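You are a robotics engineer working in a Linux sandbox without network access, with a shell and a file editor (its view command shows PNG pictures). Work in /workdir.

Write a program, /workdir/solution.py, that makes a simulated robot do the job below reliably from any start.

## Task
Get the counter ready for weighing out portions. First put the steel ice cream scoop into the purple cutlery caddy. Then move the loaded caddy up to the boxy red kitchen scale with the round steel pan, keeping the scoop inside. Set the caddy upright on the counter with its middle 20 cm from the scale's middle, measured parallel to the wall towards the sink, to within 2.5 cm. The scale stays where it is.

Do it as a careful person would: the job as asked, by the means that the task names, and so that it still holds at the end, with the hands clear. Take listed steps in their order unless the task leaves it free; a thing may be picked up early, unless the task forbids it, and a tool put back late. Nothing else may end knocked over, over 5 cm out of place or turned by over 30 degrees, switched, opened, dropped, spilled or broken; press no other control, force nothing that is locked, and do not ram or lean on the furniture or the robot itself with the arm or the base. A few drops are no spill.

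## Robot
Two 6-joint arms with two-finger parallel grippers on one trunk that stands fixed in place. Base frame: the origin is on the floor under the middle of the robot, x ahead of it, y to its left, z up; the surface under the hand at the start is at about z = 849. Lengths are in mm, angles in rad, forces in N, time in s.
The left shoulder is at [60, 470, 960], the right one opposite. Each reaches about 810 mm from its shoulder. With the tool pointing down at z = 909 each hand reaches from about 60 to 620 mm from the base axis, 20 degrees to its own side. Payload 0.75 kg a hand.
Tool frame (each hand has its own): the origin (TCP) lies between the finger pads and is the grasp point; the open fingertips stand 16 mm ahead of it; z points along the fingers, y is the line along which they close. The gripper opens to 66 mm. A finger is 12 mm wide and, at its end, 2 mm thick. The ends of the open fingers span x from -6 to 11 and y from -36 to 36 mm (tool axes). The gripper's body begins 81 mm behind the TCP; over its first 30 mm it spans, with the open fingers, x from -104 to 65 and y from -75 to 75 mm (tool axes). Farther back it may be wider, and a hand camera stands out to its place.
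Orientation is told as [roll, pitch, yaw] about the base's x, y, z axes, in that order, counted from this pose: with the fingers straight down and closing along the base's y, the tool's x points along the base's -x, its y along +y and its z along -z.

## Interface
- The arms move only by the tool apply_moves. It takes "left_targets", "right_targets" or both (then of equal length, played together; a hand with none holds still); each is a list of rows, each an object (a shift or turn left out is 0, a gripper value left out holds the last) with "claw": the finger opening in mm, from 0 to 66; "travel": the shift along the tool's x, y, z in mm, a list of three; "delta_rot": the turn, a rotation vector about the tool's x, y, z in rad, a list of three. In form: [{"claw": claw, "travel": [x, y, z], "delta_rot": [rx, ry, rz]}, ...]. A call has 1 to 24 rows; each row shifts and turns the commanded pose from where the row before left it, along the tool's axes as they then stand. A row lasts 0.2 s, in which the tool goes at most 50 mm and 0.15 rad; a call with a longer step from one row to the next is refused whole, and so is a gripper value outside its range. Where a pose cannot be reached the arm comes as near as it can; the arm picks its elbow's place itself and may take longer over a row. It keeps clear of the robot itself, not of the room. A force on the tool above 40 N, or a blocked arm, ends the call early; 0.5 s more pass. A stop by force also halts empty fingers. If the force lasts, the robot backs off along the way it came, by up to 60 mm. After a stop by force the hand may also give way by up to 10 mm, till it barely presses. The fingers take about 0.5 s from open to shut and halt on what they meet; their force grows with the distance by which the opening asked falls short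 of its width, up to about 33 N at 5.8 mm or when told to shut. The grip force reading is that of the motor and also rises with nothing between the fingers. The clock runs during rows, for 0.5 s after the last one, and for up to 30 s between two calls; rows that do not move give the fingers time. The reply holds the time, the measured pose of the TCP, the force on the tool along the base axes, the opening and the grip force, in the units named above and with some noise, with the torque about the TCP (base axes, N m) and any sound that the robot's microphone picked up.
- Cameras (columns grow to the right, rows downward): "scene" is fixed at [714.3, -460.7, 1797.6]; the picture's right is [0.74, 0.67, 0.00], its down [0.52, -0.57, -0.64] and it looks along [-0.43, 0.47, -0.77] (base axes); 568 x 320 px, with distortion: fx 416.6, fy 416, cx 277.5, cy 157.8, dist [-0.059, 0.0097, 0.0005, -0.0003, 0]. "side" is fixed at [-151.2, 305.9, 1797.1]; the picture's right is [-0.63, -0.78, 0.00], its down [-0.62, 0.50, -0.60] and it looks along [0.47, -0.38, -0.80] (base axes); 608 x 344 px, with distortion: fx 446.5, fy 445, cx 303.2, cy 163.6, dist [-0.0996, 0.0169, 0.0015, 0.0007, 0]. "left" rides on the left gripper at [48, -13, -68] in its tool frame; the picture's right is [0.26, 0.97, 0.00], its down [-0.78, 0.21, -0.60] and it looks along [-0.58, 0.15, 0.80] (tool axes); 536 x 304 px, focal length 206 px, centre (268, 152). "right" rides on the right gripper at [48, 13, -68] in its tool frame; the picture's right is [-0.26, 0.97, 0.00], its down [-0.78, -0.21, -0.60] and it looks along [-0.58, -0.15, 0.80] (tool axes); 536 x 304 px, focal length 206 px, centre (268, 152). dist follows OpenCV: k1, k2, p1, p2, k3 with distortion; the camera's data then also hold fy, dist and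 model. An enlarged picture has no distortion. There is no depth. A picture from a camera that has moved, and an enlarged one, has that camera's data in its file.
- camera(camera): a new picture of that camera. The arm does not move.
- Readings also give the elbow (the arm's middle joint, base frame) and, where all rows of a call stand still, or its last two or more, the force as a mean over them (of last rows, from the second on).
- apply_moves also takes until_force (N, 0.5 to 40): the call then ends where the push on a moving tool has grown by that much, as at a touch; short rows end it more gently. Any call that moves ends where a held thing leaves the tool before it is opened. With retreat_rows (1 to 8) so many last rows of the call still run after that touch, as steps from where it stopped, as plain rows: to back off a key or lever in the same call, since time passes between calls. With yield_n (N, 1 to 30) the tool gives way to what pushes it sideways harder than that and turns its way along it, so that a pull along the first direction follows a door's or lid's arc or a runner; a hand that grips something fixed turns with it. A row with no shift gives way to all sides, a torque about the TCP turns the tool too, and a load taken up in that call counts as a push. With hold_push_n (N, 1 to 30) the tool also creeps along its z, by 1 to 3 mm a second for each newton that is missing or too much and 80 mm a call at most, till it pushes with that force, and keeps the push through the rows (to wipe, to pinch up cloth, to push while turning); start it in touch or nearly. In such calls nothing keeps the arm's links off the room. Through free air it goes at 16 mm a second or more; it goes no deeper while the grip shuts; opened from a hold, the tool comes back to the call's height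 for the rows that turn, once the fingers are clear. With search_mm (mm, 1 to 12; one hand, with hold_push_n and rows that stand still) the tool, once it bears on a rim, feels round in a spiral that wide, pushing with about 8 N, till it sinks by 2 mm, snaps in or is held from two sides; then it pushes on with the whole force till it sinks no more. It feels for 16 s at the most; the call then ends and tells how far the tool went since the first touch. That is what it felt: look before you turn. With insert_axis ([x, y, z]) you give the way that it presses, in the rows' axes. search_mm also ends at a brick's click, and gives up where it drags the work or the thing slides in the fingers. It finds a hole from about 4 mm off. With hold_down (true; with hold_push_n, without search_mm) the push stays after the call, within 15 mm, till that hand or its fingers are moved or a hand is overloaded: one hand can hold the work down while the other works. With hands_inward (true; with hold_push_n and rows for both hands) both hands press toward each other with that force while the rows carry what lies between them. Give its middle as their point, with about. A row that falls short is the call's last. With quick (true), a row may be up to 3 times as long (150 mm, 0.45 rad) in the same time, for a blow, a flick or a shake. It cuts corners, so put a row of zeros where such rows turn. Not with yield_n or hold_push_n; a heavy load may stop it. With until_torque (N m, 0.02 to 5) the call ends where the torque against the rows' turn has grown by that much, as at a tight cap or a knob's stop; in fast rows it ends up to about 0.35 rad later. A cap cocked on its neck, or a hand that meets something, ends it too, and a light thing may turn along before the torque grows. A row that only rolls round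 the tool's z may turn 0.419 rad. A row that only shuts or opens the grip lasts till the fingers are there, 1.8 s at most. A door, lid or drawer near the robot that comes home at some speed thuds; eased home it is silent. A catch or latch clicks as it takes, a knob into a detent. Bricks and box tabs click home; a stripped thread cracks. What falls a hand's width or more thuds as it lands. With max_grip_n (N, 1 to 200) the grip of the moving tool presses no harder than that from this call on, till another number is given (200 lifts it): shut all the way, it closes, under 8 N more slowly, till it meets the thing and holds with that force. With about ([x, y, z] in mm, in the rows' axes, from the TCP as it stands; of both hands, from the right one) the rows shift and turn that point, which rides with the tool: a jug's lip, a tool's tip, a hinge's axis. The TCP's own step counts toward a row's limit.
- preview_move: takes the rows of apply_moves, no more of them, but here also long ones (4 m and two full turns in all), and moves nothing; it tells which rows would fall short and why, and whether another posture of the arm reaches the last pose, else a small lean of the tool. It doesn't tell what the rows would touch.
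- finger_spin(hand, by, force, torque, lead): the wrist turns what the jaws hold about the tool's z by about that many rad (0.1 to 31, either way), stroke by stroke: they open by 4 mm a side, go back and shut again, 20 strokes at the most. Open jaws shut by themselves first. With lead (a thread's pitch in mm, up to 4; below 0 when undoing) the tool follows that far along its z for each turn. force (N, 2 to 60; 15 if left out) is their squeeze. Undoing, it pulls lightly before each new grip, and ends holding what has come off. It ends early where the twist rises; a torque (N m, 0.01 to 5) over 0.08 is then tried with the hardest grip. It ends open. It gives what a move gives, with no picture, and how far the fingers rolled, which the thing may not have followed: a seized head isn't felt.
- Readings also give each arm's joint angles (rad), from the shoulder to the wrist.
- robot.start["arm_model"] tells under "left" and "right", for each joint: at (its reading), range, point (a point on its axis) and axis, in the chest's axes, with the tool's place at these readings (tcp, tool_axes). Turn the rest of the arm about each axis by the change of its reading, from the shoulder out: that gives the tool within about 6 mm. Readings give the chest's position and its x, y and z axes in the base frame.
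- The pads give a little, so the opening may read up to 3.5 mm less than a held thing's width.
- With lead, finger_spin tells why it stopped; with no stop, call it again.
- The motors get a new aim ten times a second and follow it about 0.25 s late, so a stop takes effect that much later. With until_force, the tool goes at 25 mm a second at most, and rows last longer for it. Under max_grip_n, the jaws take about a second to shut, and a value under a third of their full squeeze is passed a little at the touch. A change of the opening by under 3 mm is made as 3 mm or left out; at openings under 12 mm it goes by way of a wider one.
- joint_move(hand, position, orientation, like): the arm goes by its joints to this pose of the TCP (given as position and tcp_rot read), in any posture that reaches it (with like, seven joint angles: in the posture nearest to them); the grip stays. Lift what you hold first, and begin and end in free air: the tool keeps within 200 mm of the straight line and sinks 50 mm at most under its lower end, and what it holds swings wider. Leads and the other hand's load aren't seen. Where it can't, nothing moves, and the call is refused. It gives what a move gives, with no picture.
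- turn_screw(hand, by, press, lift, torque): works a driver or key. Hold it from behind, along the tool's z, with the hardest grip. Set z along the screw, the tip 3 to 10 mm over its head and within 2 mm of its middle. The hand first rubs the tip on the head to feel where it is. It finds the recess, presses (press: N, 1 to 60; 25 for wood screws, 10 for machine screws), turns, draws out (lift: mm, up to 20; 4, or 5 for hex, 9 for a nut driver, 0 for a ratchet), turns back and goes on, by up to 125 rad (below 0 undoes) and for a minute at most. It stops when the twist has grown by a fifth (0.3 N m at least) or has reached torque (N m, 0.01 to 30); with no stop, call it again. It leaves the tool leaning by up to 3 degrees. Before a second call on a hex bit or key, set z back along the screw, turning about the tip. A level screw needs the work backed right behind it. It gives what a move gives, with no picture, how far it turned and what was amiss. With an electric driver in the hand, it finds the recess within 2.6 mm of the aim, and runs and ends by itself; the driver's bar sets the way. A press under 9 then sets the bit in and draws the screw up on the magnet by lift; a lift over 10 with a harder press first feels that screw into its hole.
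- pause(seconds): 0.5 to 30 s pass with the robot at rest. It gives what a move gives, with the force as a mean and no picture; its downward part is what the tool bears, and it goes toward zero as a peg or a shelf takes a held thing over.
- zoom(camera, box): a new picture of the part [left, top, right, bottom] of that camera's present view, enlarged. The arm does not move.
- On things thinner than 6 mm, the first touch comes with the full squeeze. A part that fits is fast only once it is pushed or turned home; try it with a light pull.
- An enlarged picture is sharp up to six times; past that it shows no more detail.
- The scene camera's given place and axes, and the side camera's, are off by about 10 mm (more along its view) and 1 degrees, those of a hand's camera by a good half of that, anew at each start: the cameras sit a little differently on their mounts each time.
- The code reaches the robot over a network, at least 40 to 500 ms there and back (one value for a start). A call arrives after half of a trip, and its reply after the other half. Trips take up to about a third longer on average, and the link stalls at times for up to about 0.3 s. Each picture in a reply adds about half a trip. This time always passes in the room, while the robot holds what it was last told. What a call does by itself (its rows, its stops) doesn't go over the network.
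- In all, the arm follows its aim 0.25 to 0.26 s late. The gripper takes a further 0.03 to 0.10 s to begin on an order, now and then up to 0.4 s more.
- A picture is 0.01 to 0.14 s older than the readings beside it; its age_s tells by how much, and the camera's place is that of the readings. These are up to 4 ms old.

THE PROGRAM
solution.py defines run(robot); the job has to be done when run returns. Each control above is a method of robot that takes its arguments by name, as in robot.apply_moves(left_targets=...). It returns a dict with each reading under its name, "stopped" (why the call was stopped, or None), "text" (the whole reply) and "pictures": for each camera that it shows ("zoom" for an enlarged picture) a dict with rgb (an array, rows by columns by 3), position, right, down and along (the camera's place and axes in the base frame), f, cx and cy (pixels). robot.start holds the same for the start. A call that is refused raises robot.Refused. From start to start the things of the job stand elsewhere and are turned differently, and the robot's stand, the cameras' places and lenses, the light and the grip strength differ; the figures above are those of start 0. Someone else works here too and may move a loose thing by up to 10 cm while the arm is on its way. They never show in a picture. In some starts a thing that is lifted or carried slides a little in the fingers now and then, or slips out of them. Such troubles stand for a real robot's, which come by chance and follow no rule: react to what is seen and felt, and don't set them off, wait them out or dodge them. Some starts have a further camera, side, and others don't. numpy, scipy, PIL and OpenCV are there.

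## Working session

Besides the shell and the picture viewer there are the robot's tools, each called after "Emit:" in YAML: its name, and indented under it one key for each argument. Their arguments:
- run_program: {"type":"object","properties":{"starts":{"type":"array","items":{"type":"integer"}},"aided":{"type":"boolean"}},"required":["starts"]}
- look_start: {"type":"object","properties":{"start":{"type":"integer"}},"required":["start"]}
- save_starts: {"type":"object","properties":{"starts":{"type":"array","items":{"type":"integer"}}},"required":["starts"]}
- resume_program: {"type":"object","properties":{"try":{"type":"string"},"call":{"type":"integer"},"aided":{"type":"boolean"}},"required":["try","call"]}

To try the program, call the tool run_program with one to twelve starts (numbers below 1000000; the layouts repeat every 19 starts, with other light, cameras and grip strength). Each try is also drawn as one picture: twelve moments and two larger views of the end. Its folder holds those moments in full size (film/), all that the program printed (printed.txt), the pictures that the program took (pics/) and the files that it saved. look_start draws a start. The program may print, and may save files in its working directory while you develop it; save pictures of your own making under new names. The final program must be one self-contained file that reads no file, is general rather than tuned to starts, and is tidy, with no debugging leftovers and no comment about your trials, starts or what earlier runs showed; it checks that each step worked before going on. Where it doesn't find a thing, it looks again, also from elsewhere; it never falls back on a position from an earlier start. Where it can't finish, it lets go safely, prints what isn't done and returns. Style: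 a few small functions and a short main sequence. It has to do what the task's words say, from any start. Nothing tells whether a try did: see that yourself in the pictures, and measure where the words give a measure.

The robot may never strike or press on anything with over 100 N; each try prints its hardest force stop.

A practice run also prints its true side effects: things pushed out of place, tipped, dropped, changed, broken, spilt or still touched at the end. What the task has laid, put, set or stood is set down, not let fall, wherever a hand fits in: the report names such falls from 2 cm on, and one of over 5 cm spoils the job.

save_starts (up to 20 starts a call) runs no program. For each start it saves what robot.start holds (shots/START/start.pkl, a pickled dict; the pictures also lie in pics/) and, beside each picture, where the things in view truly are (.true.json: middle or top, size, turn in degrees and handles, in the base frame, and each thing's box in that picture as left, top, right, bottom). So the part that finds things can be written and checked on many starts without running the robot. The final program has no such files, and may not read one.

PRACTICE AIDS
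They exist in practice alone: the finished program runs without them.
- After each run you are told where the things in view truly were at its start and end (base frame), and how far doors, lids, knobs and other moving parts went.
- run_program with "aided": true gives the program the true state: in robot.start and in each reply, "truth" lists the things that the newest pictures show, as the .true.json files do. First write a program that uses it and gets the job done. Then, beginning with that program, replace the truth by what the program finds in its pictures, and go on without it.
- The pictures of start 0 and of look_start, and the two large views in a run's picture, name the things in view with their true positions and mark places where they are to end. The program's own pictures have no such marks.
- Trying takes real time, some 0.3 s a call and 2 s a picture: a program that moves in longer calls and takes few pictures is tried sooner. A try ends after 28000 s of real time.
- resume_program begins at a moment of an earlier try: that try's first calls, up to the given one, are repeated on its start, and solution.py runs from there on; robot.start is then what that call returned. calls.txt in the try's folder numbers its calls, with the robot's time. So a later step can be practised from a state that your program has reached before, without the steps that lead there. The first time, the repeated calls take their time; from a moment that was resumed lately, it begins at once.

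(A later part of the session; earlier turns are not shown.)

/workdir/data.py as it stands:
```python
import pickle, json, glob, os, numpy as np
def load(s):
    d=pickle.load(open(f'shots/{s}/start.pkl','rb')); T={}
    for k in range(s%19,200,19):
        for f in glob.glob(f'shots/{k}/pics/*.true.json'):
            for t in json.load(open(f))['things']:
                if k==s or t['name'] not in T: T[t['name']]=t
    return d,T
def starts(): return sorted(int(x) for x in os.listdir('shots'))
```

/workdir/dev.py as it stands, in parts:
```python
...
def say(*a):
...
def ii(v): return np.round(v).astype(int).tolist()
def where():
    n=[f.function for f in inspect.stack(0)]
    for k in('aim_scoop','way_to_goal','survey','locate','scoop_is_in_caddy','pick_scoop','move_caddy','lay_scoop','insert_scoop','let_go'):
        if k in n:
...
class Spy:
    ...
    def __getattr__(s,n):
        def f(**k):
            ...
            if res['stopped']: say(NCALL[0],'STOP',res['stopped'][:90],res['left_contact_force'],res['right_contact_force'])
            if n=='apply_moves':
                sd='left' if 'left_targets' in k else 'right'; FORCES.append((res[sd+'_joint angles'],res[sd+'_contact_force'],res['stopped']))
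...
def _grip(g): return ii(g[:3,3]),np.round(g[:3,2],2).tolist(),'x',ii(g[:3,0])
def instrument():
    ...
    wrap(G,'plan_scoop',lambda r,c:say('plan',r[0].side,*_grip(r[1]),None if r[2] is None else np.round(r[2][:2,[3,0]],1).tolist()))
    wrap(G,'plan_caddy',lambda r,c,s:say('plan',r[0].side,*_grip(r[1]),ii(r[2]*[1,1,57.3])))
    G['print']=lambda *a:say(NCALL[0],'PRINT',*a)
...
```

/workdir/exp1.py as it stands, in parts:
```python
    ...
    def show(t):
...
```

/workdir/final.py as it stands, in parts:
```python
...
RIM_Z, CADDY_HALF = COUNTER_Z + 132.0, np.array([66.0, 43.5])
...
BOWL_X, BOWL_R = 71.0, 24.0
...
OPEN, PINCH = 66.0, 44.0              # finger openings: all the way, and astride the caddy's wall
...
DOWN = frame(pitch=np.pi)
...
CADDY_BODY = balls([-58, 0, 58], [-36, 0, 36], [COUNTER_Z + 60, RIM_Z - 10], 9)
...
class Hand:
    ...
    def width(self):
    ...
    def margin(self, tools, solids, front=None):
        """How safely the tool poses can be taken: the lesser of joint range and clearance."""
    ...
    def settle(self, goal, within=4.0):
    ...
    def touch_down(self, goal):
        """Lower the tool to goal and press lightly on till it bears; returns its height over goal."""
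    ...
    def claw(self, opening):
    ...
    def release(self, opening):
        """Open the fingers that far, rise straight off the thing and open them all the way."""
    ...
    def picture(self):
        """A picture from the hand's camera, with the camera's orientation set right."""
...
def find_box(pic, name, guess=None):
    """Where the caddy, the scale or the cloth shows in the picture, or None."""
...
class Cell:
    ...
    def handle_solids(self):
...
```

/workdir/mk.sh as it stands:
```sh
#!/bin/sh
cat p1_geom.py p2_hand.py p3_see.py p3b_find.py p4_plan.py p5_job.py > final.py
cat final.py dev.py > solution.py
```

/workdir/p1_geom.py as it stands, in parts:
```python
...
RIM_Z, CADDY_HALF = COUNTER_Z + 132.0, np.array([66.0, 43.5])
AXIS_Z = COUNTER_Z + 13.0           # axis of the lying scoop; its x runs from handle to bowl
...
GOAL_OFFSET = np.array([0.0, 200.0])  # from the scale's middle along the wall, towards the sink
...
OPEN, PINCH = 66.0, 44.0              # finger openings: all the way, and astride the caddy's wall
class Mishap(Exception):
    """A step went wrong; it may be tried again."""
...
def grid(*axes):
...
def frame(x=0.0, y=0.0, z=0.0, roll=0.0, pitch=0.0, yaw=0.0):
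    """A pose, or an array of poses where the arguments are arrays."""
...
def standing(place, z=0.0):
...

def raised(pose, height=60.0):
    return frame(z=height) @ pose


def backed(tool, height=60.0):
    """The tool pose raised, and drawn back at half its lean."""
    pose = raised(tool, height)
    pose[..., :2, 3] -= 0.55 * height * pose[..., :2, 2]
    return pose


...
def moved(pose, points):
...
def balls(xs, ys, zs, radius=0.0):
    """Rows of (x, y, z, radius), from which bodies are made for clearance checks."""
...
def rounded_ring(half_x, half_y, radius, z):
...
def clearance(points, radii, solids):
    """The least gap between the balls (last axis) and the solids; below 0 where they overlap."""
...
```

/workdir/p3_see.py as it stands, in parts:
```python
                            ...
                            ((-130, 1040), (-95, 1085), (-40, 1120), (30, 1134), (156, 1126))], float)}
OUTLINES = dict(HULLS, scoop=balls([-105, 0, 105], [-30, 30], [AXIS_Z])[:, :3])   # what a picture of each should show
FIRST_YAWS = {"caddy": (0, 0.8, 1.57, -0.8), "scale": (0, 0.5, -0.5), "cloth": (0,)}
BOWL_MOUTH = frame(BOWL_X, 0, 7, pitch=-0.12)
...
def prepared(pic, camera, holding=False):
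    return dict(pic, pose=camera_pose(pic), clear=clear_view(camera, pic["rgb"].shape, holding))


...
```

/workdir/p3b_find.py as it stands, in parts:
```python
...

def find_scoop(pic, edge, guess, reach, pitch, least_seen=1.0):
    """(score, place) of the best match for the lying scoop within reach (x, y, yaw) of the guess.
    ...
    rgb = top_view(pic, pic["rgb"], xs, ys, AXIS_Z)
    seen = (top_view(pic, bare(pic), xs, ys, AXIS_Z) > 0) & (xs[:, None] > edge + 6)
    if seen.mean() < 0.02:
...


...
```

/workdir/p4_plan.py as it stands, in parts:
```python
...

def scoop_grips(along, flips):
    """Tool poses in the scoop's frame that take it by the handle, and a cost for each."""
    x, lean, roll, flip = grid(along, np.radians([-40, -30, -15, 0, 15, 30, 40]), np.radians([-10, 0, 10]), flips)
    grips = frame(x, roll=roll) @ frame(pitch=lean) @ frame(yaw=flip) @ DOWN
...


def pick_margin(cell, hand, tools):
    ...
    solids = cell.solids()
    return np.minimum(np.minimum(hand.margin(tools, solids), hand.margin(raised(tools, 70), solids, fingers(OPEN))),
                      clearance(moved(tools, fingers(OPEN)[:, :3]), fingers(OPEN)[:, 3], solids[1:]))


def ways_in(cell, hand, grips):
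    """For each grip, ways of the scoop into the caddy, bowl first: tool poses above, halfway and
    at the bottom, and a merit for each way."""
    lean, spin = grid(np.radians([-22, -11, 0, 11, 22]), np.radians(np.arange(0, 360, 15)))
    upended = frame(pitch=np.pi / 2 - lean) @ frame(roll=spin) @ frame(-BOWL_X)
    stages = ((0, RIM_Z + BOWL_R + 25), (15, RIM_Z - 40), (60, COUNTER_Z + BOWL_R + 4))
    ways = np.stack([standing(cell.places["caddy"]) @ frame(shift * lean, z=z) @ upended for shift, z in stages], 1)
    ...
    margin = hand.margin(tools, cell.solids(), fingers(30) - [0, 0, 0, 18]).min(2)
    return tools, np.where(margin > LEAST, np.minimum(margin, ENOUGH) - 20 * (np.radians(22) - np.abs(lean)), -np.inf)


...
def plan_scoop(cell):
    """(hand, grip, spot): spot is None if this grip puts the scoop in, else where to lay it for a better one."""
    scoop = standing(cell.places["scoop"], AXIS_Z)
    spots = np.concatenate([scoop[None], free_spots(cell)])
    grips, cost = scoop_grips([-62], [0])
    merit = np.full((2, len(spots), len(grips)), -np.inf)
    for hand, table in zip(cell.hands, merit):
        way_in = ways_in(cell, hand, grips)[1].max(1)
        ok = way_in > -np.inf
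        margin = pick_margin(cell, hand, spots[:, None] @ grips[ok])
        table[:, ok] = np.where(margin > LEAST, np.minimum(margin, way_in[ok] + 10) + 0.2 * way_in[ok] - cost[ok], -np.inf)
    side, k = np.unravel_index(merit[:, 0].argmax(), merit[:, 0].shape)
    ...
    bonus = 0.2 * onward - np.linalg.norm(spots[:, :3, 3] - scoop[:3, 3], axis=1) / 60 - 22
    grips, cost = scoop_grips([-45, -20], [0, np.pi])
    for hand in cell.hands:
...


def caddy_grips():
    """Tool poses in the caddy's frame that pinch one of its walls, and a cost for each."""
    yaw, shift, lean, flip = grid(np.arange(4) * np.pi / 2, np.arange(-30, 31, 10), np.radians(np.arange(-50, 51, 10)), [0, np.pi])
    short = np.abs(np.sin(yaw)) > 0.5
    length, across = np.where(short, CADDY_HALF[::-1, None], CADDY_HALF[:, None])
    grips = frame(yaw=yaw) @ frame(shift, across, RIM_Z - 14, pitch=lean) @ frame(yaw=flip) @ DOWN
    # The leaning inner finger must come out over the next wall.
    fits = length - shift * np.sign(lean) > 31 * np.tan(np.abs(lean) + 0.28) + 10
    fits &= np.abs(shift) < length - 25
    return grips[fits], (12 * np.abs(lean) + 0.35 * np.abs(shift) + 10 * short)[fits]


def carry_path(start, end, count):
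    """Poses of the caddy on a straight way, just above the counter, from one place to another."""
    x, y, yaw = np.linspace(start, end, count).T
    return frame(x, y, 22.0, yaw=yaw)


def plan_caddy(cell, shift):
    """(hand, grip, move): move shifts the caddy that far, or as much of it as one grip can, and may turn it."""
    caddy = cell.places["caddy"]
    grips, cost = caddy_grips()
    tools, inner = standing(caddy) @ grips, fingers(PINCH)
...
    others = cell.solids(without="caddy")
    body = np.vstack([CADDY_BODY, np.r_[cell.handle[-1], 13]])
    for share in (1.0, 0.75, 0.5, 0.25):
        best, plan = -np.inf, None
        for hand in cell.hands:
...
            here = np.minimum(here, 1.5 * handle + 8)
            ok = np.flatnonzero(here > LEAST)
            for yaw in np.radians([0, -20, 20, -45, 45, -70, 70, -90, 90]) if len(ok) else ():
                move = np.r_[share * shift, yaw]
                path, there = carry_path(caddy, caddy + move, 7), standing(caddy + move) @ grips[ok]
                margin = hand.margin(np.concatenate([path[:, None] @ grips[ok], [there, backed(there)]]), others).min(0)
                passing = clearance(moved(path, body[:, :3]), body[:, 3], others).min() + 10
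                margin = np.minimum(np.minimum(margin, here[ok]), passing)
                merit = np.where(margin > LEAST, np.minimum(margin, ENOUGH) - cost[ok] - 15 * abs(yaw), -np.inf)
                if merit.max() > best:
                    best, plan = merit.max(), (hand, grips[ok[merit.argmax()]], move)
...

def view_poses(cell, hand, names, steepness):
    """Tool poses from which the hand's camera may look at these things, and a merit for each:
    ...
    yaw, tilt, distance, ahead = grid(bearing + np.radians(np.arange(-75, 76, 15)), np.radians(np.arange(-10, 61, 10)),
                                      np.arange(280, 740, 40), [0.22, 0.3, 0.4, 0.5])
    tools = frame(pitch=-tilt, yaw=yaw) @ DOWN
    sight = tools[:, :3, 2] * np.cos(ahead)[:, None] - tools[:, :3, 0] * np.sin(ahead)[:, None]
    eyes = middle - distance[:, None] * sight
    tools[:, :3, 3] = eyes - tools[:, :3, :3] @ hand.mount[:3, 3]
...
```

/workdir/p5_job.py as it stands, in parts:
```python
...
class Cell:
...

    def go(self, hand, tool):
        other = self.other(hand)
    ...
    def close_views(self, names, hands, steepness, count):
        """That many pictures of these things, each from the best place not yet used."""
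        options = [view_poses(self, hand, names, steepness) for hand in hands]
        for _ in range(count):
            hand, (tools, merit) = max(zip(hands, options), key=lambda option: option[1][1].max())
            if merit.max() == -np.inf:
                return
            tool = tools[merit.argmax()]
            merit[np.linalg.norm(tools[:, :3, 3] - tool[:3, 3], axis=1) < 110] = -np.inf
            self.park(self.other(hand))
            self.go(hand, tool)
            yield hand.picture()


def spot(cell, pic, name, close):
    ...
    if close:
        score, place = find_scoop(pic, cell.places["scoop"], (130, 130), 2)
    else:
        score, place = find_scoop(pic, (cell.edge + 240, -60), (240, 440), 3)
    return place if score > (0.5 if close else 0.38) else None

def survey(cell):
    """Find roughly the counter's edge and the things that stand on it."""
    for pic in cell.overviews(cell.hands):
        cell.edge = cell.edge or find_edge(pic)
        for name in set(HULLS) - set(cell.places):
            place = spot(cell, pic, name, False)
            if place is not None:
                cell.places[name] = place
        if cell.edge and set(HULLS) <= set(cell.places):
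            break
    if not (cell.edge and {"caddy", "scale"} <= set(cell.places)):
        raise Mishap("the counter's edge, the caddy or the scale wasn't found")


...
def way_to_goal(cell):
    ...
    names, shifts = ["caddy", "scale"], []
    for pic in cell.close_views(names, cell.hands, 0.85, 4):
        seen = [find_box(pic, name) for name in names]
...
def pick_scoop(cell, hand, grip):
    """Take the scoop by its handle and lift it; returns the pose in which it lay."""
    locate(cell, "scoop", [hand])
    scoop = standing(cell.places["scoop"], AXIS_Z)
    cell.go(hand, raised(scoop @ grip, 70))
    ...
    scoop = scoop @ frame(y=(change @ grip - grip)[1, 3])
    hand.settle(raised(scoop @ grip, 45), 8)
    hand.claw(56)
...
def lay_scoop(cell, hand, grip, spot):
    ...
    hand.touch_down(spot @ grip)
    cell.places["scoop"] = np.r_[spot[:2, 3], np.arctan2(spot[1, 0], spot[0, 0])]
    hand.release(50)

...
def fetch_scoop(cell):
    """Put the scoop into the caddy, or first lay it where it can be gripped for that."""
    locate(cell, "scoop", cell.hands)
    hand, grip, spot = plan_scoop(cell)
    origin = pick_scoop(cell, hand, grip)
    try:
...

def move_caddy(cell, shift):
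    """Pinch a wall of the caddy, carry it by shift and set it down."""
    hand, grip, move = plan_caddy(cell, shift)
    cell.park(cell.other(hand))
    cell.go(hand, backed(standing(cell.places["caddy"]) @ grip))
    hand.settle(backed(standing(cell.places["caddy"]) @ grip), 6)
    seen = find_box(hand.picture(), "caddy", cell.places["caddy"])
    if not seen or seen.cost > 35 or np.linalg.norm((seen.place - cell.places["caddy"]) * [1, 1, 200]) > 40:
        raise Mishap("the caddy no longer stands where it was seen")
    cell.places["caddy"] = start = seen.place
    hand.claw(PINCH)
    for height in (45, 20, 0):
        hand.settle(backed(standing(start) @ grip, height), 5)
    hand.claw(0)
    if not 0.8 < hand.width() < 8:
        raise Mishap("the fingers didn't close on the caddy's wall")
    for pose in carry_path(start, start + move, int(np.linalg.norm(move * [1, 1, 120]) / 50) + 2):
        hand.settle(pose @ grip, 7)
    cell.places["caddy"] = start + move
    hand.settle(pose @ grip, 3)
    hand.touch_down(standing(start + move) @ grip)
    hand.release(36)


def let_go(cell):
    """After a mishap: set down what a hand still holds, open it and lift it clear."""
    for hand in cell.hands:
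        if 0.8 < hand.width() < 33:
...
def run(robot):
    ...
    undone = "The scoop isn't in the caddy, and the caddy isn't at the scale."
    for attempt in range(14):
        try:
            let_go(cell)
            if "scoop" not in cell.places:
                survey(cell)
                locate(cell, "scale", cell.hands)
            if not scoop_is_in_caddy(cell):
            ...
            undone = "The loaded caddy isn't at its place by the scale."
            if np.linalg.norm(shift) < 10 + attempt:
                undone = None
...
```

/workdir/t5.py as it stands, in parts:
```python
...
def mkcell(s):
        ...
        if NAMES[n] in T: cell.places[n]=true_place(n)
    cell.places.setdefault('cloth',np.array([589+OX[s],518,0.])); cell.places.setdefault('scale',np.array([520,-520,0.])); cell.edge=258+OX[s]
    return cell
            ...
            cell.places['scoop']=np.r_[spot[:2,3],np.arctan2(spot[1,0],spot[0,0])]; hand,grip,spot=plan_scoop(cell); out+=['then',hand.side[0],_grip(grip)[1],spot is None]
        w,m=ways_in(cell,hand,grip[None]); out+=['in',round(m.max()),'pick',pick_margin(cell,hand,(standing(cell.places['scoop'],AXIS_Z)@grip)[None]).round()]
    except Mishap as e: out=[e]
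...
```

View /workdir/v/a.png

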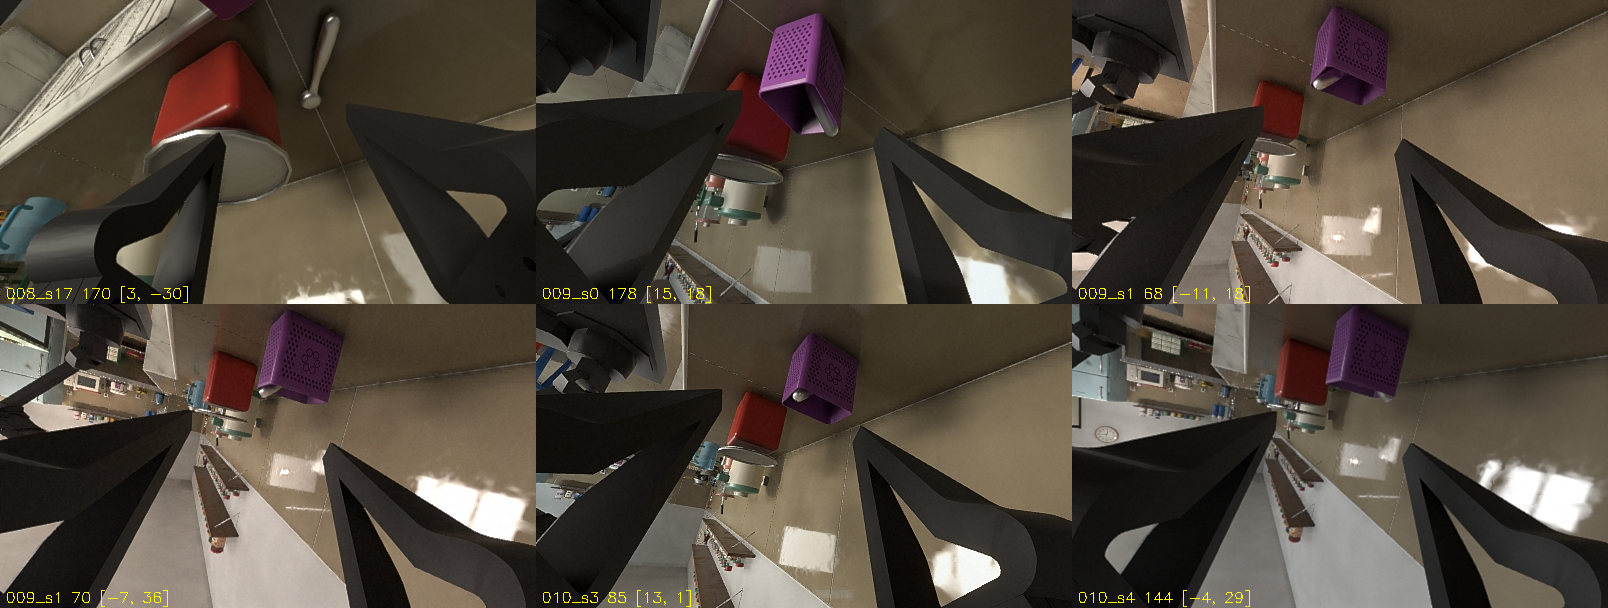

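```bash
cd /workdir; python - <<'E'
s=open('p1_geom.py').read()
s=s.replace('''def backed(tool, height=60.0):
    """The tool pose raised, and drawn back at half its lean."""
    pose = raised(tool, height)
    pose[..., :2, 3] -= 0.55 * height * pose[..., :2, 2]
''','''def backed(tool, height=60.0, slant=0.55):
    """The tool pose raised, and drawn back by about that share of its lean."""
    pose = raised(tool, height)
    pose[..., :2, 3] -= slant * height * pose[..., :2, 2]
''')
s=s.replace('''def raised(pose''','''def place_of(pose):
    return np.stack([pose[..., 0, 3], pose[..., 1, 3], np.arctan2(pose[..., 1, 0], pose[..., 0, 0])], -1)


def raised(pose''')
open('p1_geom.py','w').write(s)

s=open('p3_see.py').read()
s=s.replace('''OUTLINES = dict(HULLS, scoop=balls([-105, 0, 105], [-30, 30], [AXIS_Z])[:, :3])   # what a picture of each should show
''','''# What a picture of each thing should show.
OUTLINES = {"caddy": np.vstack([HULLS["caddy"], rounded_ring(75, 52, 13, RIM_Z + 35)]), "scale": HULLS["scale"],
            "scoop": balls([-105, 0, 105], [-30, 30], [AXIS_Z])[:, :3]}
''')
s=s.replace('return dict(pic, pose=camera_pose(pic), clear','return dict(pic, camera=camera, pose=camera_pose(pic), clear')
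open('p3_see.py','w').write(s)

s=open('p3b_find.py').read()
s=s.replace("def find_scoop(pic, edge, guess,","def find_scoop(pic, is_free, guess,")
s=s.replace("& (xs[:, None] > edge + 6)","& is_free(xs, ys)")
open('p3b_find.py','w').write(s)

s=open('p4_plan.py').read()
s=s.replace('''def scoop_grips(along, flips):''','''def scoop_grips(along, leans, flips):''')
s=s.replace("grid(along, np.radians([-40, -30, -15, 0, 15, 30, 40]), np.radians([-10, 0, 10]), flips)","grid(along, np.radians(leans), np.radians([-10, 0, 10]), flips)")
s=s.replace("grips, cost = scoop_grips([-62], [0])","grips, cost = scoop_grips([-62], [20, 30, 40], [0])   # these let the camera see the bowl and the caddy")
s=s.replace("scoop_grips([-45, -20], [0, np.pi])","scoop_grips([-45, -20], [-40, -30, -15, 0, 15, 30, 40], [0, np.pi])")
s=s.replace('''    return np.minimum(np.minimum(hand.margin(tools, solids), hand.margin(raised(tools, 70), solids, fingers(OPEN))),
                      clearance(moved(tools, fingers(OPEN)[:, :3]), fingers(OPEN)[:, 3], solids[1:]))
''','''    above = hand.margin(np.stack([raised(tools, 70), backed(tools, 70, 1.2)]), solids, fingers(OPEN)).min(0)
    beside = clearance(moved(tools, fingers(OPEN)[:, :3]), fingers(OPEN)[:, 3], solids[1:])
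    return np.min([hand.margin(tools, solids), above, beside], 0)
''')
s=s.replace("[0.22, 0.3, 0.4, 0.5])","[0.2, 0.3, 0.45, 0.6, 0.75])")
s=s.replace('''    sight = tools[:, :3, 2] * np.cos(ahead)[:, None] - tools[:, :3, 0] * np.sin(ahead)[:, None]
''','''    sight = (tools @ frame(pitch=-ahead) @ frame(roll=hand.mount[1, 3] / 90))[:, :3, 2]   # through the fingers' gap
''')
open('p4_plan.py','w').write(s)

s=open('p5_job.py').read()
s=s.replace('''    def go(self, hand, tool):''','''    def is_free(self, xs, ys):
        """Which points of this grid are open counter."""
        points = np.stack(np.broadcast_arrays(xs[:, None], ys, AXIS_Z), -1)
        return (xs[:, None] > self.edge + 6) & (clearance(points[..., None, :], 0, self.solids()[1:]) > -25)

    def go(self, hand, tool):''')
s=s.replace('''        """That many pictures of these things, each from the best place not yet used."""
        options = [view_poses(self, hand, names, steepness) for hand in hands]
        for _ in range(count):
            hand, (tools, merit) = max(zip(hands, options), key=lambda option: option[1][1].max())
            if merit.max() == -np.inf:
                return
            tool = tools[merit.argmax()]
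            merit[np.linalg.norm(tools[:, :3, 3] - tool[:3, 3], axis=1) < 110] = -np.inf
            self.park(self.other(hand))
            self.go(hand, tool)
            yield hand.picture()
''','''        """That many pictures of these things, each from the best new place."""
        options = [(hand, *view_poses(self, hand, names, steepness)) for hand in hands]
        for _ in range(count):
            for hand, tools, merit in options:
                merit[np.linalg.norm((tools - hand.pose())[:, :3, 3], axis=1) < 90] -= 100
            hand, tools, merit = max(options, key=lambda option: option[2].max())
            if merit.max() > -np.inf:
                self.park(self.other(hand))
                self.go(hand, tools[merit.argmax()])
                yield hand.picture()
''')
s=s.replace('''        score, place = find_scoop(pic, cell.places["scoop"], (130, 130), 2)
    else:
        score, place = find_scoop(pic, (cell.edge + 240, -60), (240, 440), 3)
''','''        score, place = find_scoop(pic, cell.is_free, cell.places["scoop"], (130, 130, np.pi), 2, 0.85)
    else:
        score, place = find_scoop(pic, cell.is_free, (cell.edge + 240, -60, 0), (240, 440, np.pi), 3)
''')
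s=s.replace('''    for pic in cell.overviews(cell.hands):
        cell.edge = cell.edge or find_edge(pic)
        for name in set(HULLS) - set(cell.places):
            place = spot(cell, pic, name, False)
            if place is not None:
                cell.places[name] = place
        if cell.edge and set(HULLS) <= set(cell.places):
            break
    if not (cell.edge and {"caddy", "scale"} <= set(cell.places)):
        raise Mishap("the counter's edge, the caddy or the scale wasn't found")
''','''    edges = []
    for pic in cell.overviews(cell.hands):
        edges += filter(None, [find_edge(pic)])
        for name in set(HULLS) - set(cell.places):
            place = spot(cell, pic, name, False)
            if place is not None:
                cell.places[name] = place
        if len(edges) >= 3 and set(HULLS) <= set(cell.places):
            break
    if not (edges and {"caddy", "scale"} <= set(cell.places)):
        raise Mishap("the counter's edge, the caddy or the scale wasn't found")
    cell.edge = np.median(edges)
''')
s=s.replace('''    for pic in cell.close_views(names, cell.hands, 0.85, 4):''','''    nearest = min(cell.hands, key=lambda hand: abs(hand.shoulder[1] - cell.places["scale"][1]))
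    for pic in cell.close_views(names, [nearest], 0.85, 4):''')
old=s[s.index('    locate(cell, "scoop", [hand])\n'):s.index('    hand.settle(raised(scoop @ grip, 45), 8)')]
s=s.replace(old,'''    scoop = standing(cell.places["scoop"], AXIS_Z)
    cell.park(cell.other(hand))
    cell.go(hand, backed(scoop @ grip, 70, 1.2))
    hand.settle(backed(scoop @ grip, 70, 1.2), 6)
    score, place = find_scoop(hand.picture(), cell.is_free, cell.places["scoop"], (32, 32, 0.16), 1.5, 0.5)
    if score < 0.45:
        raise Mishap("the scoop no longer lies where it was seen")
    scoop = scoop @ frame(y=(np.linalg.inv(scoop) @ standing(place, AXIS_Z) @ grip - grip)[1, 3])
''')
s=s.replace('''    cell.places["scoop"] = np.r_[spot[:2, 3], np.arctan2(spot[1, 0], spot[0, 0])]
''','''    cell.places["scoop"] = place_of(spot)
''')
s=s.replace('''    locate(cell, "scoop", cell.hands)
    hand, grip, spot = plan_scoop(cell)
    origin''','''    pic = locate(cell, "scoop", cell.hands)
    hand, grip, spot = plan_scoop(cell)
    if pic["camera"] != hand.side:
        locate(cell, "scoop", [hand])
        hand, grip, spot = plan_scoop(cell)
    origin''')
s=s.replace('''            if "scoop" not in cell.places:
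                survey(cell)
''','''            if cell.edge is None:
                survey(cell)
''').replace("< 10 + attempt","< 15").replace("for attempt in range(14)","for _ in range(14)")
open('p5_job.py','w').write(s)
E
./mk.sh; sed -i "s/cell.places.setdefault('scale',np.array(\[520,-520,0.\]))/cell.places.setdefault('scale',np.array([572,-577,0.]))/" t5.py; python t5.py | sed 's/|.*//'
cat > t19.py <<'E'
from t5 import *
rng=np.random.default_rng(1)
def rand_handle():
    while True:
        k=rng.random(); sx,sy=rng.choice([-1,1],2)
        rim=np.array([52*sx,30*sy,981.]) if k<.6 else np.array([52*sx,rng.uniform(-30,30),981]) if k<.85 else np.array([rng.uniform(-52,52),30*sy,981])
        b=np.array([rng.uniform(-42,42),rng.uniform(-20,20),873]); u=rim-b; u/=np.linalg.norm(u)
        if u[2]<0.93: return b+np.linspace(75,155,5)[:,None]*u
if __name__=='__main__':
  for s in map(int,sys.argv[2:]):
    cell=mkcell(s); c0=cell.places['caddy'].copy(); out=[]
    for k in range(14):
        cell.handle=rand_handle(); cell.places['caddy']=c0+rng.uniform(-1,1,3)*[1,1,0.004]*float(sys.argv[1]); o=''
        for step in range(4):
            shift=(cell.places['scale']-cell.places['caddy'])[:2]+GOAL_OFFSET
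            if np.linalg.norm(shift)<5: break
            try:
                r=plan_caddy(cell,shift); hand,grip,end=r[0],r[1],r[-1]; cell.places['caddy']=cell.places['caddy']+end if len(r)==3 else end; o+=hand.side[0]+('t' if len(r)==4 and not np.allclose(r[1],r[2]) else '')
            except Mishap: o+='FAIL'; break
        out.append(o)
    print(s,*out,flush=True)
E
python t19.py 12 1 2 3 4 5 6 7 11
```

```text
0 the scoop can't be brought to the caddy from where it lies 
1 the scoop can't be brought to the caddy from where it lies 
2 the scoop can't be brought to the caddy from where it lies 
3 the scoop can't be brought to the caddy from where it lies 
4 the scoop can't be brought to the caddy from where it lies 
5 the scoop can't be brought to the caddy from where it lies 
6 the scoop can't be brought to the caddy from where it lies 
7 the scoop can't be brought to the caddy from where it lies 
8 the scoop can't be brought to the caddy from where it lies 
9 the scoop can't be brought to the caddy from where it lies 
10 the scoop can't be brought to the caddy from where it lies 
11 the scoop can't be brought to the caddy from where it lies 
12 the scoop can't be brought to the caddy from where it lies 
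13 the scoop can't be brought to the caddy from where it lies 
14 the scoop can't be brought to the caddy from where it lies 
15 the scoop can't be brought to the caddy from where it lies 
16 the scoop can't be brought to the caddy from where it lies 
17 the scoop can't be brought to the caddy from where it lies 
18 the scoop can't be brought to the caddy from where it lies 
1 r r r r r r FAIL r r r FAIL r r r
2 r FAIL FAIL FAIL r FAIL r FAIL r r FAIL FAIL r r
3 r r FAIL r r FAIL r r r r r r r r
4 r r r FAIL r r r r r r r r r r
5 r r r r rrFAIL r r rrFAIL rFAIL r r r r r
6 lr lr lr lr lr lr lr llFAIL lr FAIL lr lr lr lr
7 r r r r r r r r r r r r r r
11 r r r r r r r r r r r r r r
```

```bash
cd /workdir; python - <<'E'
s=open('p4_plan.py').read()
s=s.replace("[20, 30, 40], [0])","[-40, -30, -20], [0])")
old=s[s.index('def caddy_grips'):s.index('def view_poses')]
new='''def caddy_grips():
    """Tool poses in the caddy's frame that pinch a wall: as the fingers come down, and once the caddy
    has turned into line with them; and a cost for each."""
    yaw, shift, lean, twist, flip = grid(np.arange(4) * np.pi / 2, np.arange(-30, 31, 10), np.radians(np.arange(-50, 51, 10)),
                                         np.radians([-16, 0, 16]), [0, np.pi])
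    short = np.abs(np.sin(yaw)) > 0.5
    length, across = np.where(short, CADDY_HALF[::-1, None], CADDY_HALF[:, None])
    opened, shut = (frame(yaw=yaw) @ frame(shift, across, RIM_Z - 14, pitch=lean, yaw=angle) @ frame(yaw=flip) @ DOWN
                    for angle in (twist, 0))
    # The leaning inner finger must come out over the next wall.
    fits = length - shift * np.sign(lean) > 31 * np.tan(np.abs(lean) + 0.28) + 10
    fits &= np.abs(shift) < length - 25
    return opened[fits], shut[fits], (12 * np.abs(lean) + 0.35 * np.abs(shift) + 10 * short + 50 * np.abs(twist))[fits]


def carry_path(start, end, count):
    """Poses of the caddy on a straight way, just above the counter, from one place to another."""
    end = start + (end - start + [0, 0, np.pi]) % [np.inf, np.inf, 2 * np.pi] - [0, 0, np.pi] if False else end
    x, y, yaw = np.moveaxis(np.linspace(start, end, count), -1, 0)
    return frame(x, y, 22.0, yaw=yaw)


def plan_caddy(cell, shift):
    """(hand, opened grip, shut grip, move): move shifts the caddy that far, or as much of it as one grip can,
    and may turn it."""
    caddy = cell.places["caddy"]
    opened, shut, cost = caddy_grips()
    tools, inner = standing(caddy) @ opened, fingers(PINCH)
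    starts = place_of(tools @ np.linalg.inv(shut))
    starts[:, 2] = caddy[2] + (starts[:, 2] - caddy[2] + np.pi) % (2 * np.pi) - np.pi
    handle = np.min([clearance(moved(backed(tools, z), inner[:, :3]), inner[:, 3], cell.handle_solids()) for z in (0, 25, 50)], 0)
    others = cell.solids(without="caddy")
    body = np.vstack([CADDY_BODY, np.r_[cell.handle[-1], 13]])
    for share in (1.0, 0.75, 0.5, 0.25):
        best, plan = -np.inf, None
        for hand in cell.hands:
            here = hand.margin(np.stack([tools, backed(tools)]), cell.solids()).min(0)
            here = np.minimum(here, 1.5 * handle + 8)
            ok = np.flatnonzero(here > LEAST)
            for yaw in np.radians([0, -20, 20, -45, 45, -70, 70, -90, 90]) if len(ok) else ():
                move = np.r_[share * shift, yaw]
                path, there = carry_path(starts[ok], caddy + move, 7), standing(caddy + move) @ shut[ok]
                margin = hand.margin(np.concatenate([path @ shut[ok], [there, backed(there)]]), others).min(0)
                passing = clearance(moved(path, body[:, :3]), body[:, 3], others).min(0) + 10
                margin = np.min([margin, here[ok], passing], 0)
                merit = np.where(margin > LEAST, np.minimum(margin, ENOUGH) - cost[ok] - 15 * abs(yaw), -np.inf)
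                if merit.max() > best:
                    k = ok[merit.argmax()]
                    best, plan = merit.max(), (hand, opened[k], shut[k], caddy + move)
        if plan:
            return plan
    raise Mishap("the caddy can't be taken where it stands")


'''
s=s.replace(old,new)
open('p4_plan.py','w').write(s)
E
./mk.sh; sed -i '/shift=(cell.places/,/except Mishap: out+=/d' t5.py; (python t5.py > v/t5.txt &) ; python t19.py 12 1 2 3 4 5 6; cat v/t5.txt
```

```text
1 r r r r r r rt r r r rt r r r
2 r FAIL rt FAIL r FAIL r rt r r FAIL FAIL r r
3 r r rt r r FAIL r r r r r r r r
4 r r r rt r r r r r r r r r r
5 r r r rt rt r r rt rt r r rt r r
6 ltr ltr ltr ltr lr lr ltr ltr ltr rt ltr rt rt ltr
```

```bash
cd /workdir; python - <<'E'
s=open('p4_plan.py').read()
s=s.replace('''    end = start + (end - start + [0, 0, np.pi]) % [np.inf, np.inf, 2 * np.pi] - [0, 0, np.pi] if False else end
''','')
s=s.replace('''    at the bottom, and a merit for each way."""
    lean, spin = grid(np.radians([-22, -11, 0, 11, 22]), np.radians(np.arange(0, 360, 15)))
    upended = frame(pitch=np.pi / 2 - lean) @ frame(roll=spin) @ frame(-BOWL_X)
''','''    at the bottom, and a merit for each way. Best is a handle that leans into a corner on the sink's
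    side, where it leaves the other walls free to grip."""
    lean, corner, spin = grid(np.radians([-22, -11, 11, 22]), [-0.5, 0.5], np.radians(np.arange(0, 360, 15)))
    upended = frame(pitch=np.pi / 2 - lean, yaw=corner) @ frame(roll=spin) @ frame(-BOWL_X)
''')
s=s.replace('''    return tools, np.where(margin > LEAST, np.minimum(margin, ENOUGH) - 20 * (np.radians(22) - np.abs(lean)), -np.inf)
''','''    cost = 20 * (np.radians(22) - np.abs(lean)) + 15 * (ways[:, 0, 1, 0] > 0)
    return tools, np.where(margin > LEAST, np.minimum(margin, ENOUGH) - cost, -np.inf)
''')
s=s.replace('''    """(hand, opened grip, shut grip, move): move shifts the caddy that far, or as much of it as one grip can,
    and may turn it."""''','''    """(hand, opened grip, shut grip, end): the end place is shifted that far, or by as much of it as one
    grip allows, and may be turned."""''')
s=s.replace('''    starts = place_of(tools @ np.linalg.inv(shut))
    starts[:, 2] = caddy[2] + (starts[:, 2] - caddy[2] + np.pi) % (2 * np.pi) - np.pi
''','''    starts = place_of(tools @ np.linalg.inv(shut))
''')
s=s.replace('''    x, y, yaw = np.moveaxis(np.linspace(start, end, count), -1, 0)
    return frame(x, y, 22.0, yaw=yaw)
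''','''    x, y, yaw = np.moveaxis(np.linspace(start, end, count), -1, 0)
    twist = (yaw[-1] - yaw[0] + np.pi) % (2 * np.pi) - np.pi
    return frame(x, y, 22.0, yaw=np.linspace(yaw[0], yaw[0] + twist, count))
''')
s=s.replace('''                move = np.r_[share * shift, yaw]
                path, there = carry_path(starts[ok], caddy + move, 7), standing(caddy + move) @ shut[ok]
''','''                end = caddy + np.r_[share * shift, yaw]
                path, there = carry_path(starts[ok], end, 7), standing(end) @ shut[ok]
''').replace("shut[k], caddy + move)","shut[k], end)")
open('p4_plan.py','w').write(s)
s=open('p5_job.py').read()
old=s[s.index('def move_caddy'):s.index('def let_go')]
new='''def move_caddy(cell, shift):
    """Pinch a wall of the caddy, carry it by shift and set it down."""
    hand, opened, shut, end = plan_caddy(cell, shift)
    before = cell.places["caddy"]
    cell.park(cell.other(hand))
    cell.go(hand, backed(standing(before) @ opened))
    hand.settle(backed(standing(before) @ opened), 6)
    seen = find_box(hand.picture(), "caddy", before)
    if not seen or seen.cost > 35 or np.linalg.norm((seen.place - before) * [1, 1, 200]) > 40:
        raise Mishap("the caddy no longer stands where it was seen")
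    tool, end = standing(seen.place) @ opened, end + (seen.place - before) * [1, 1, 0]
    hand.claw(PINCH)
    for height in (45, 20, 0):
        hand.settle(backed(tool, height), 5)
    hand.claw(0)
    if not 0.8 < hand.width() < 8:
        raise Mishap("the fingers didn't close on the caddy's wall")
    start = place_of(tool @ np.linalg.inv(shut))
    for pose in carry_path(start, end, int(np.linalg.norm((end - start)[:2]) / 50) + 3):
        hand.settle(pose @ shut, 7)
        cell.places["caddy"] = place_of(pose)
    hand.settle(pose @ shut, 3)
    hand.touch_down(standing(end) @ shut)
    hand.release(36)


'''
s=s.replace(old,new)
open('p5_job.py','w').write(s)
s=open('dev.py').read()
s=s.replace("""say('plan',r[0].side,*_grip(r[1]),ii(r[2]*[1,1,57.3])))""","""say('plan',r[0].side,*_grip(r[1]),'twisted'*(not np.allclose(r[1],r[2])),ii((r[3]-c.places['caddy'])*[1,1,57.3])))""")
s=s.replace("if n=='apply_moves':","if n=='apply_moves':").replace("'lay_scoop','insert_scoop','let_go')","'lay_scoop','insert_scoop','let_go','run')")
open('dev.py','w').write(s)
s=open('t5.py').read()
s=s.replace("out+=['in',round(m.max()),","u=-(w[0,m[0].argmax(),0]@np.linalg.inv(grip))[:2,0]; out+=['in',round(m.max()),np.round(u,2),")
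open('t5.py','w').write(s)
E
./mk.sh; python t5.py
```

```text
0 l [0.34, 0.0, -0.94] None 1.3 in 30 [-0.17  0.09] pick [36.]
1 l [-0.64, 0.0, -0.77] [388, 139] 1.4 then l [0.5, 0.0, -0.87] True in 31 [-0.17  0.09] pick [44.]
2 l [0.0, 0.17, -0.98] [528, 196] 1.1 then l [0.5, 0.0, -0.87] True in 28 [-0.17  0.09] pick [43.]
3 r [0.5, -0.15, -0.85] None 1.3 in 30 [-0.17  0.09] pick [53.]
4 l [-0.64, 0.0, -0.77] [458, 98] 0.7 then r [0.5, 0.0, -0.87] True in 31 [-0.17  0.09] pick [48.]
5 l [-0.26, 0.0, -0.97] [458, 101] 0.7 then r [0.5, 0.0, -0.87] True in 32 [0.17 0.09] pick [46.]
6 l [-0.5, 0.0, -0.87] [378, 182] 0.9 then l [0.34, 0.0, -0.94] True in 30 [0.17 0.09] pick [43.]
7 l [0.0, 0.0, -1.0] [468, 197] 1.0 then l [0.5, 0.0, -0.87] True in 31 [-0.17  0.09] pick [53.]
8 l [0.0, 0.17, -0.98] [428, 143] 0.7 then r [0.64, 0.0, -0.77] True in 31 [-0.17  0.09] pick [40.]
9 l [0.34, 0.0, -0.94] None 1.7 in 30 [-0.17  0.09] pick [58.]
10 l [-0.64, 0.0, -0.77] [328, 178] 1.3 then l [0.34, 0.0, -0.94] True in 28 [0.17 0.09] pick [40.]
11 l [0.34, 0.16, -0.93] None 1.2 in 28 [0.17 0.09] pick [26.]
12 l [0.5, 0.0, -0.87] None 1.2 in 31 [-0.17  0.09] pick [53.]
13 l [-0.64, 0.0, -0.77] [408, 85] 1.1 then r [0.34, -0.16, -0.93] True in 33 [0.17 0.09] pick [51.]
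14 l [0.0, 0.0, -1.0] [438, 119] 1.0 then r [0.5, 0.0, -0.87] True in 32 [0.17 0.09] pick [43.]
15 l [-0.64, 0.0, -0.77] [408, 119] 1.1 then r [0.5, 0.0, -0.87] True in 32 [0.17 0.09] pick [39.]
16 l [-0.26, 0.0, -0.97] [458, 147] 1.0 then l [0.5, 0.0, -0.87] True in 31 [-0.17  0.09] pick [44.]
17 l [0.5, 0.0, -0.87] None 1.1 in 22 [-0.33  0.18] pick [53.]
18 l [0.0, 0.0, -1.0] [438, 214] 0.8 then l [0.5, 0.0, -0.87] True in 31 [-0.17  0.09] pick [53.]
```

```bash
cd /workdir; sed -i 's/cost = 20 \* (np.radians(22) - np.abs(lean)) + 15/cost = 60 * (np.radians(22) - np.abs(lean)) + 15/' p4_plan.py; ./mk.sh; python t5.py; cat > rep.sh <<'E'
#!/bin/sh
# short report of runs
for d in "$@"; do echo "== $d"; grep -vE "look caddy .* caddy|claw (56|44|50)|over (scoop|scale)|look scale" runs/$d/log.txt | sed 's/stopped in row//; s/; the commanded.*//' | cut -c1-135; done
E
chmod +x rep.sh
```

```text
0 l [0.34, 0.0, -0.94] None 1.2 in 27 [0.33 0.18] pick [36.]
1 l [-0.64, 0.0, -0.77] [418, 109] 1.2 then l [0.64, 0.0, -0.77] True in 27 [-0.33  0.18] pick [40.]
2 l [0.0, 0.17, -0.98] [498, 226] 1.0 then l [0.64, 0.0, -0.77] True in 27 [-0.33  0.18] pick [40.]
3 r [0.5, 0.0, -0.87] None 1.3 in 23 [-0.33  0.18] pick [31.]
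4 l [-0.64, 0.0, -0.77] [458, 98] 0.6 then r [0.64, 0.0, -0.77] True in 27 [-0.33  0.18] pick [40.]
5 l [-0.26, 0.0, -0.97] [428, 71] 0.7 then r [0.34, 0.0, -0.94] True in 28 [0.33 0.18] pick [35.]
6 l [-0.5, 0.0, -0.87] [378, 182] 0.9 then l [0.34, 0.0, -0.94] True in 25 [0.33 0.18] pick [43.]
7 l [0.0, 0.0, -1.0] [468, 197] 1.0 then l [0.34, 0.0, -0.94] True in 25 [0.33 0.18] pick [65.]
8 l [0.0, 0.17, -0.98] [428, 143] 0.7 then r [0.64, 0.0, -0.77] True in 27 [-0.33  0.18] pick [40.]
9 l [0.34, 0.0, -0.94] None 1.7 in 26 [0.33 0.18] pick [58.]
10 l [-0.64, 0.0, -0.77] [328, 178] 1.4 then l [0.34, 0.0, -0.94] True in 25 [0.33 0.18] pick [40.]
11 l [0.34, 0.16, -0.93] None 1.2 in 26 [0.33 0.18] pick [26.]
12 l [0.34, 0.0, -0.94] None 1.2 in 25 [0.33 0.18] pick [65.]
13 l [-0.64, 0.0, -0.77] [438, 85] 1.1 then r [0.34, 0.0, -0.94] True in 28 [0.33 0.18] pick [32.]
14 l [0.0, 0.0, -1.0] [408, 89] 1.1 then r [0.34, 0.0, -0.94] True in 28 [0.33 0.18] pick [48.]
15 l [-0.64, 0.0, -0.77] [408, 119] 1.2 then r [0.5, 0.0, -0.87] True in 27 [0.33 0.18] pick [39.]
16 l [-0.26, 0.0, -0.97] [458, 147] 1.0 then l [0.34, 0.0, -0.94] True in 25 [0.33 0.18] pick [65.]
17 l [0.5, 0.0, -0.87] None 1.1 in 22 [-0.33  0.18] pick [53.]
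18 l [0.0, 0.0, -1.0] [438, 214] 0.8 then l [0.34, 0.0, -0.94] True in 25 [0.33 0.18] pick [65.]
```

Emit:
run_program:
  starts: [2,5,6,3]
  aided: true

```text
start 2: the program ran to its end; ended at 352 s after 189 calls; force stops 0; side effects: none; picture: runs/012_start2/film.png
truly, at the start (base frame, mm): ice cream scoop middle [566.0, 213.0, 862.0], turned -79.0 degrees; purple cutlery caddy middle [555.0, -14.0, 915.0], turned 0.0 degrees
truly, at the end (base frame, mm): ice cream scoop middle [573.0, -386.0, 923.0], turned 173.0 degrees; purple cutlery caddy middle [572.0, -385.0, 915.0], turned -36.0 degrees; drainer cover middle [589.0, 528.0, 1071.0], turned to -0.0 degrees (shut 0.0, open 112.0); scale pan middle [572.0, -577.0, 1047.0], slid to -0.0 (shut -2.0, open 16.0); blue dish cloth middle [639.0, 518.0, 1112.0], its own corners [[509.0, 378.0, 1038.0], [795.0, 378.0, 1127.0], [795.0, 655.0, 1125.0], [510.0, 654.0, 1042.0]], 86% lying open; dial scale middle [572.0, -581.0, 934.0], turned 0.0 degrees
truly, parts that move: scale pan slides from -2 (shut) to 16 (open) mm: -0 at the start, -0 to -0 on the way, -0 at the end; drainer cover turns from 0 (shut) to 112 (open) degrees: -0 at the start, -0 to -0 on the way, -0 at the end

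start 5: the program ran to its end; ended at 281 s after 158 calls; force stops 0; side effects: none; picture: runs/012_start5/film.png
truly, at the start (base frame, mm): ice cream scoop middle [481.0, 103.0, 862.0], turned 134.0 degrees; purple cutlery caddy middle [533.0, -169.0, 915.0], turned 0.0 degrees; drainer cover middle [639.0, 528.0, 1071.0], turned to -0.0 degrees (shut 0.0, open 112.0); blue dish cloth middle [689.0, 518.0, 1112.0], its own corners [[559.0, 378.0, 1038.0], [845.0, 378.0, 1127.0], [845.0, 655.0, 1125.0], [560.0, 654.0, 1042.0]], 86% lying open; scale pan middle [645.0, -337.0, 1047.0], slid to -0.0 (shut -2.0, open 16.0)
truly, at the end (base frame, mm): ice cream scoop middle [651.0, -124.0, 926.0], turned 154.0 degrees; purple cutlery caddy middle [643.0, -137.0, 915.0], turned -21.0 degrees; tiled counter top [640.0, -550.0, 850.0], turned 0.0 degrees; scale pan middle [645.0, -337.0, 1047.0], slid to -0.0 (shut -2.0, open 16.0); drainer cover middle [639.0, 528.0, 1071.0], turned to -0.0 degrees (shut 0.0, open 112.0)
truly, parts that move: drainer cover turns from 0 (shut) to 112 (open) degrees: -0 at the start, -0 to -0 on the way, -0 at the end; scale pan slides from -2 (shut) to 16 (open) mm: -0 at the start, -0 to -0 on the way, -0 at the end

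start 6: the program ran to its end; ended at 4084 s after 1798 calls; force stops 0; side effects: none; picture: runs/012_start6/film.png
truly, at the start (base frame, mm): ice cream scoop middle [413.0, 169.0, 862.0], turned 83.0 degrees; purple cutlery caddy middle [552.0, 62.0, 915.0], turned 0.0 degrees; scale pan middle [471.0, -333.0, 1047.0], slid to -0.0 (shut -2.0, open 16.0); dial scale middle [471.0, -337.0, 934.0], turned 0.0 degrees
truly, at the end (base frame, mm): ice cream scoop middle [348.0, 235.0, 862.0], turned 67.0 degrees; purple cutlery caddy middle [549.0, 78.0, 915.0], turned 9.0 degrees; tiled counter top [590.0, -550.0, 850.0], turned 0.0 degrees; scale pan middle [471.0, -333.0, 1047.0], slid to -0.0 (shut -2.0, open 16.0); dial scale middle [471.0, -337.0, 934.0], turned 0.0 degrees; drainer cover middle [589.0, 528.0, 1071.0], turned to -0.0 degrees (shut 0.0, open 112.0); blue dish cloth middle [639.0, 518.0, 1112.0], its own corners [[509.0, 378.0, 1038.0], [795.0, 378.0, 1127.0], [795.0, 655.0, 1125.0], [510.0, 654.0, 1042.0]], 86% lying open
truly, parts that move: scale pan slides from -2 (shut) to 16 (open) mm: -0 at the start, -0 to -0 on the way, -0 at the end; drainer cover turns from 0 (shut) to 112 (open) degrees: -0 at the start, -0 to -0 on the way, -0 at the end; scale needle turns from 0 (shut) to 350 (open) degrees: 0 at the start, 0 to 0 on the way, 0 at the end

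start 3: the program ran to its end; ended at 166 s after 116 calls; force stops 0; side effects: none; picture: runs/012_start3/film.png
truly, at the start (base frame, mm): ice cream scoop middle [307.0, 122.0, 862.0], turned 117.0 degrees; purple cutlery caddy middle [556.0, -76.0, 915.0], turned 0.0 degrees; scale pan middle [517.0, -414.0, 1047.0], slid to -0.0 (shut -2.0, open 16.0); dial scale middle [517.0, -418.0, 934.0], turned 0.0 degrees
truly, at the end (base frame, mm): ice cream scoop middle [517.0, -198.0, 926.0], turned -40.0 degrees; purple cutlery caddy middle [518.0, -209.0, 915.0], turned -17.0 degrees; tiled counter top [540.0, -600.0, 850.0], turned 0.0 degrees; scale pan middle [517.0, -414.0, 1047.0], slid to -0.0 (shut -2.0, open 16.0); drainer cover middle [539.0, 478.0, 1071.0], turned to -0.0 degrees (shut 0.0, open 112.0); blue dish cloth middle [589.0, 468.0, 1112.0], its own corners [[459.0, 328.0, 1038.0], [745.0, 328.0, 1127.0], [745.0, 605.0, 1125.0], [460.0, 604.0, 1042.0]], 86% lying open; dial scale middle [517.0, -418.0, 934.0], turned 0.0 degrees
truly, parts that move: scale pan slides from -2 (shut) to 16 (open) mm: -0 at the start, -0 to -0 on the way, -0 at the end; drainer cover turns from 0 (shut) to 112 (open) degrees: -0 at the start, -0 to -0 on the way, -0 at the end; scale needle turns from 0 (shut) to 350 (open) degrees: 0 at the start, 0 to 0 on the way, 0 at the end
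```

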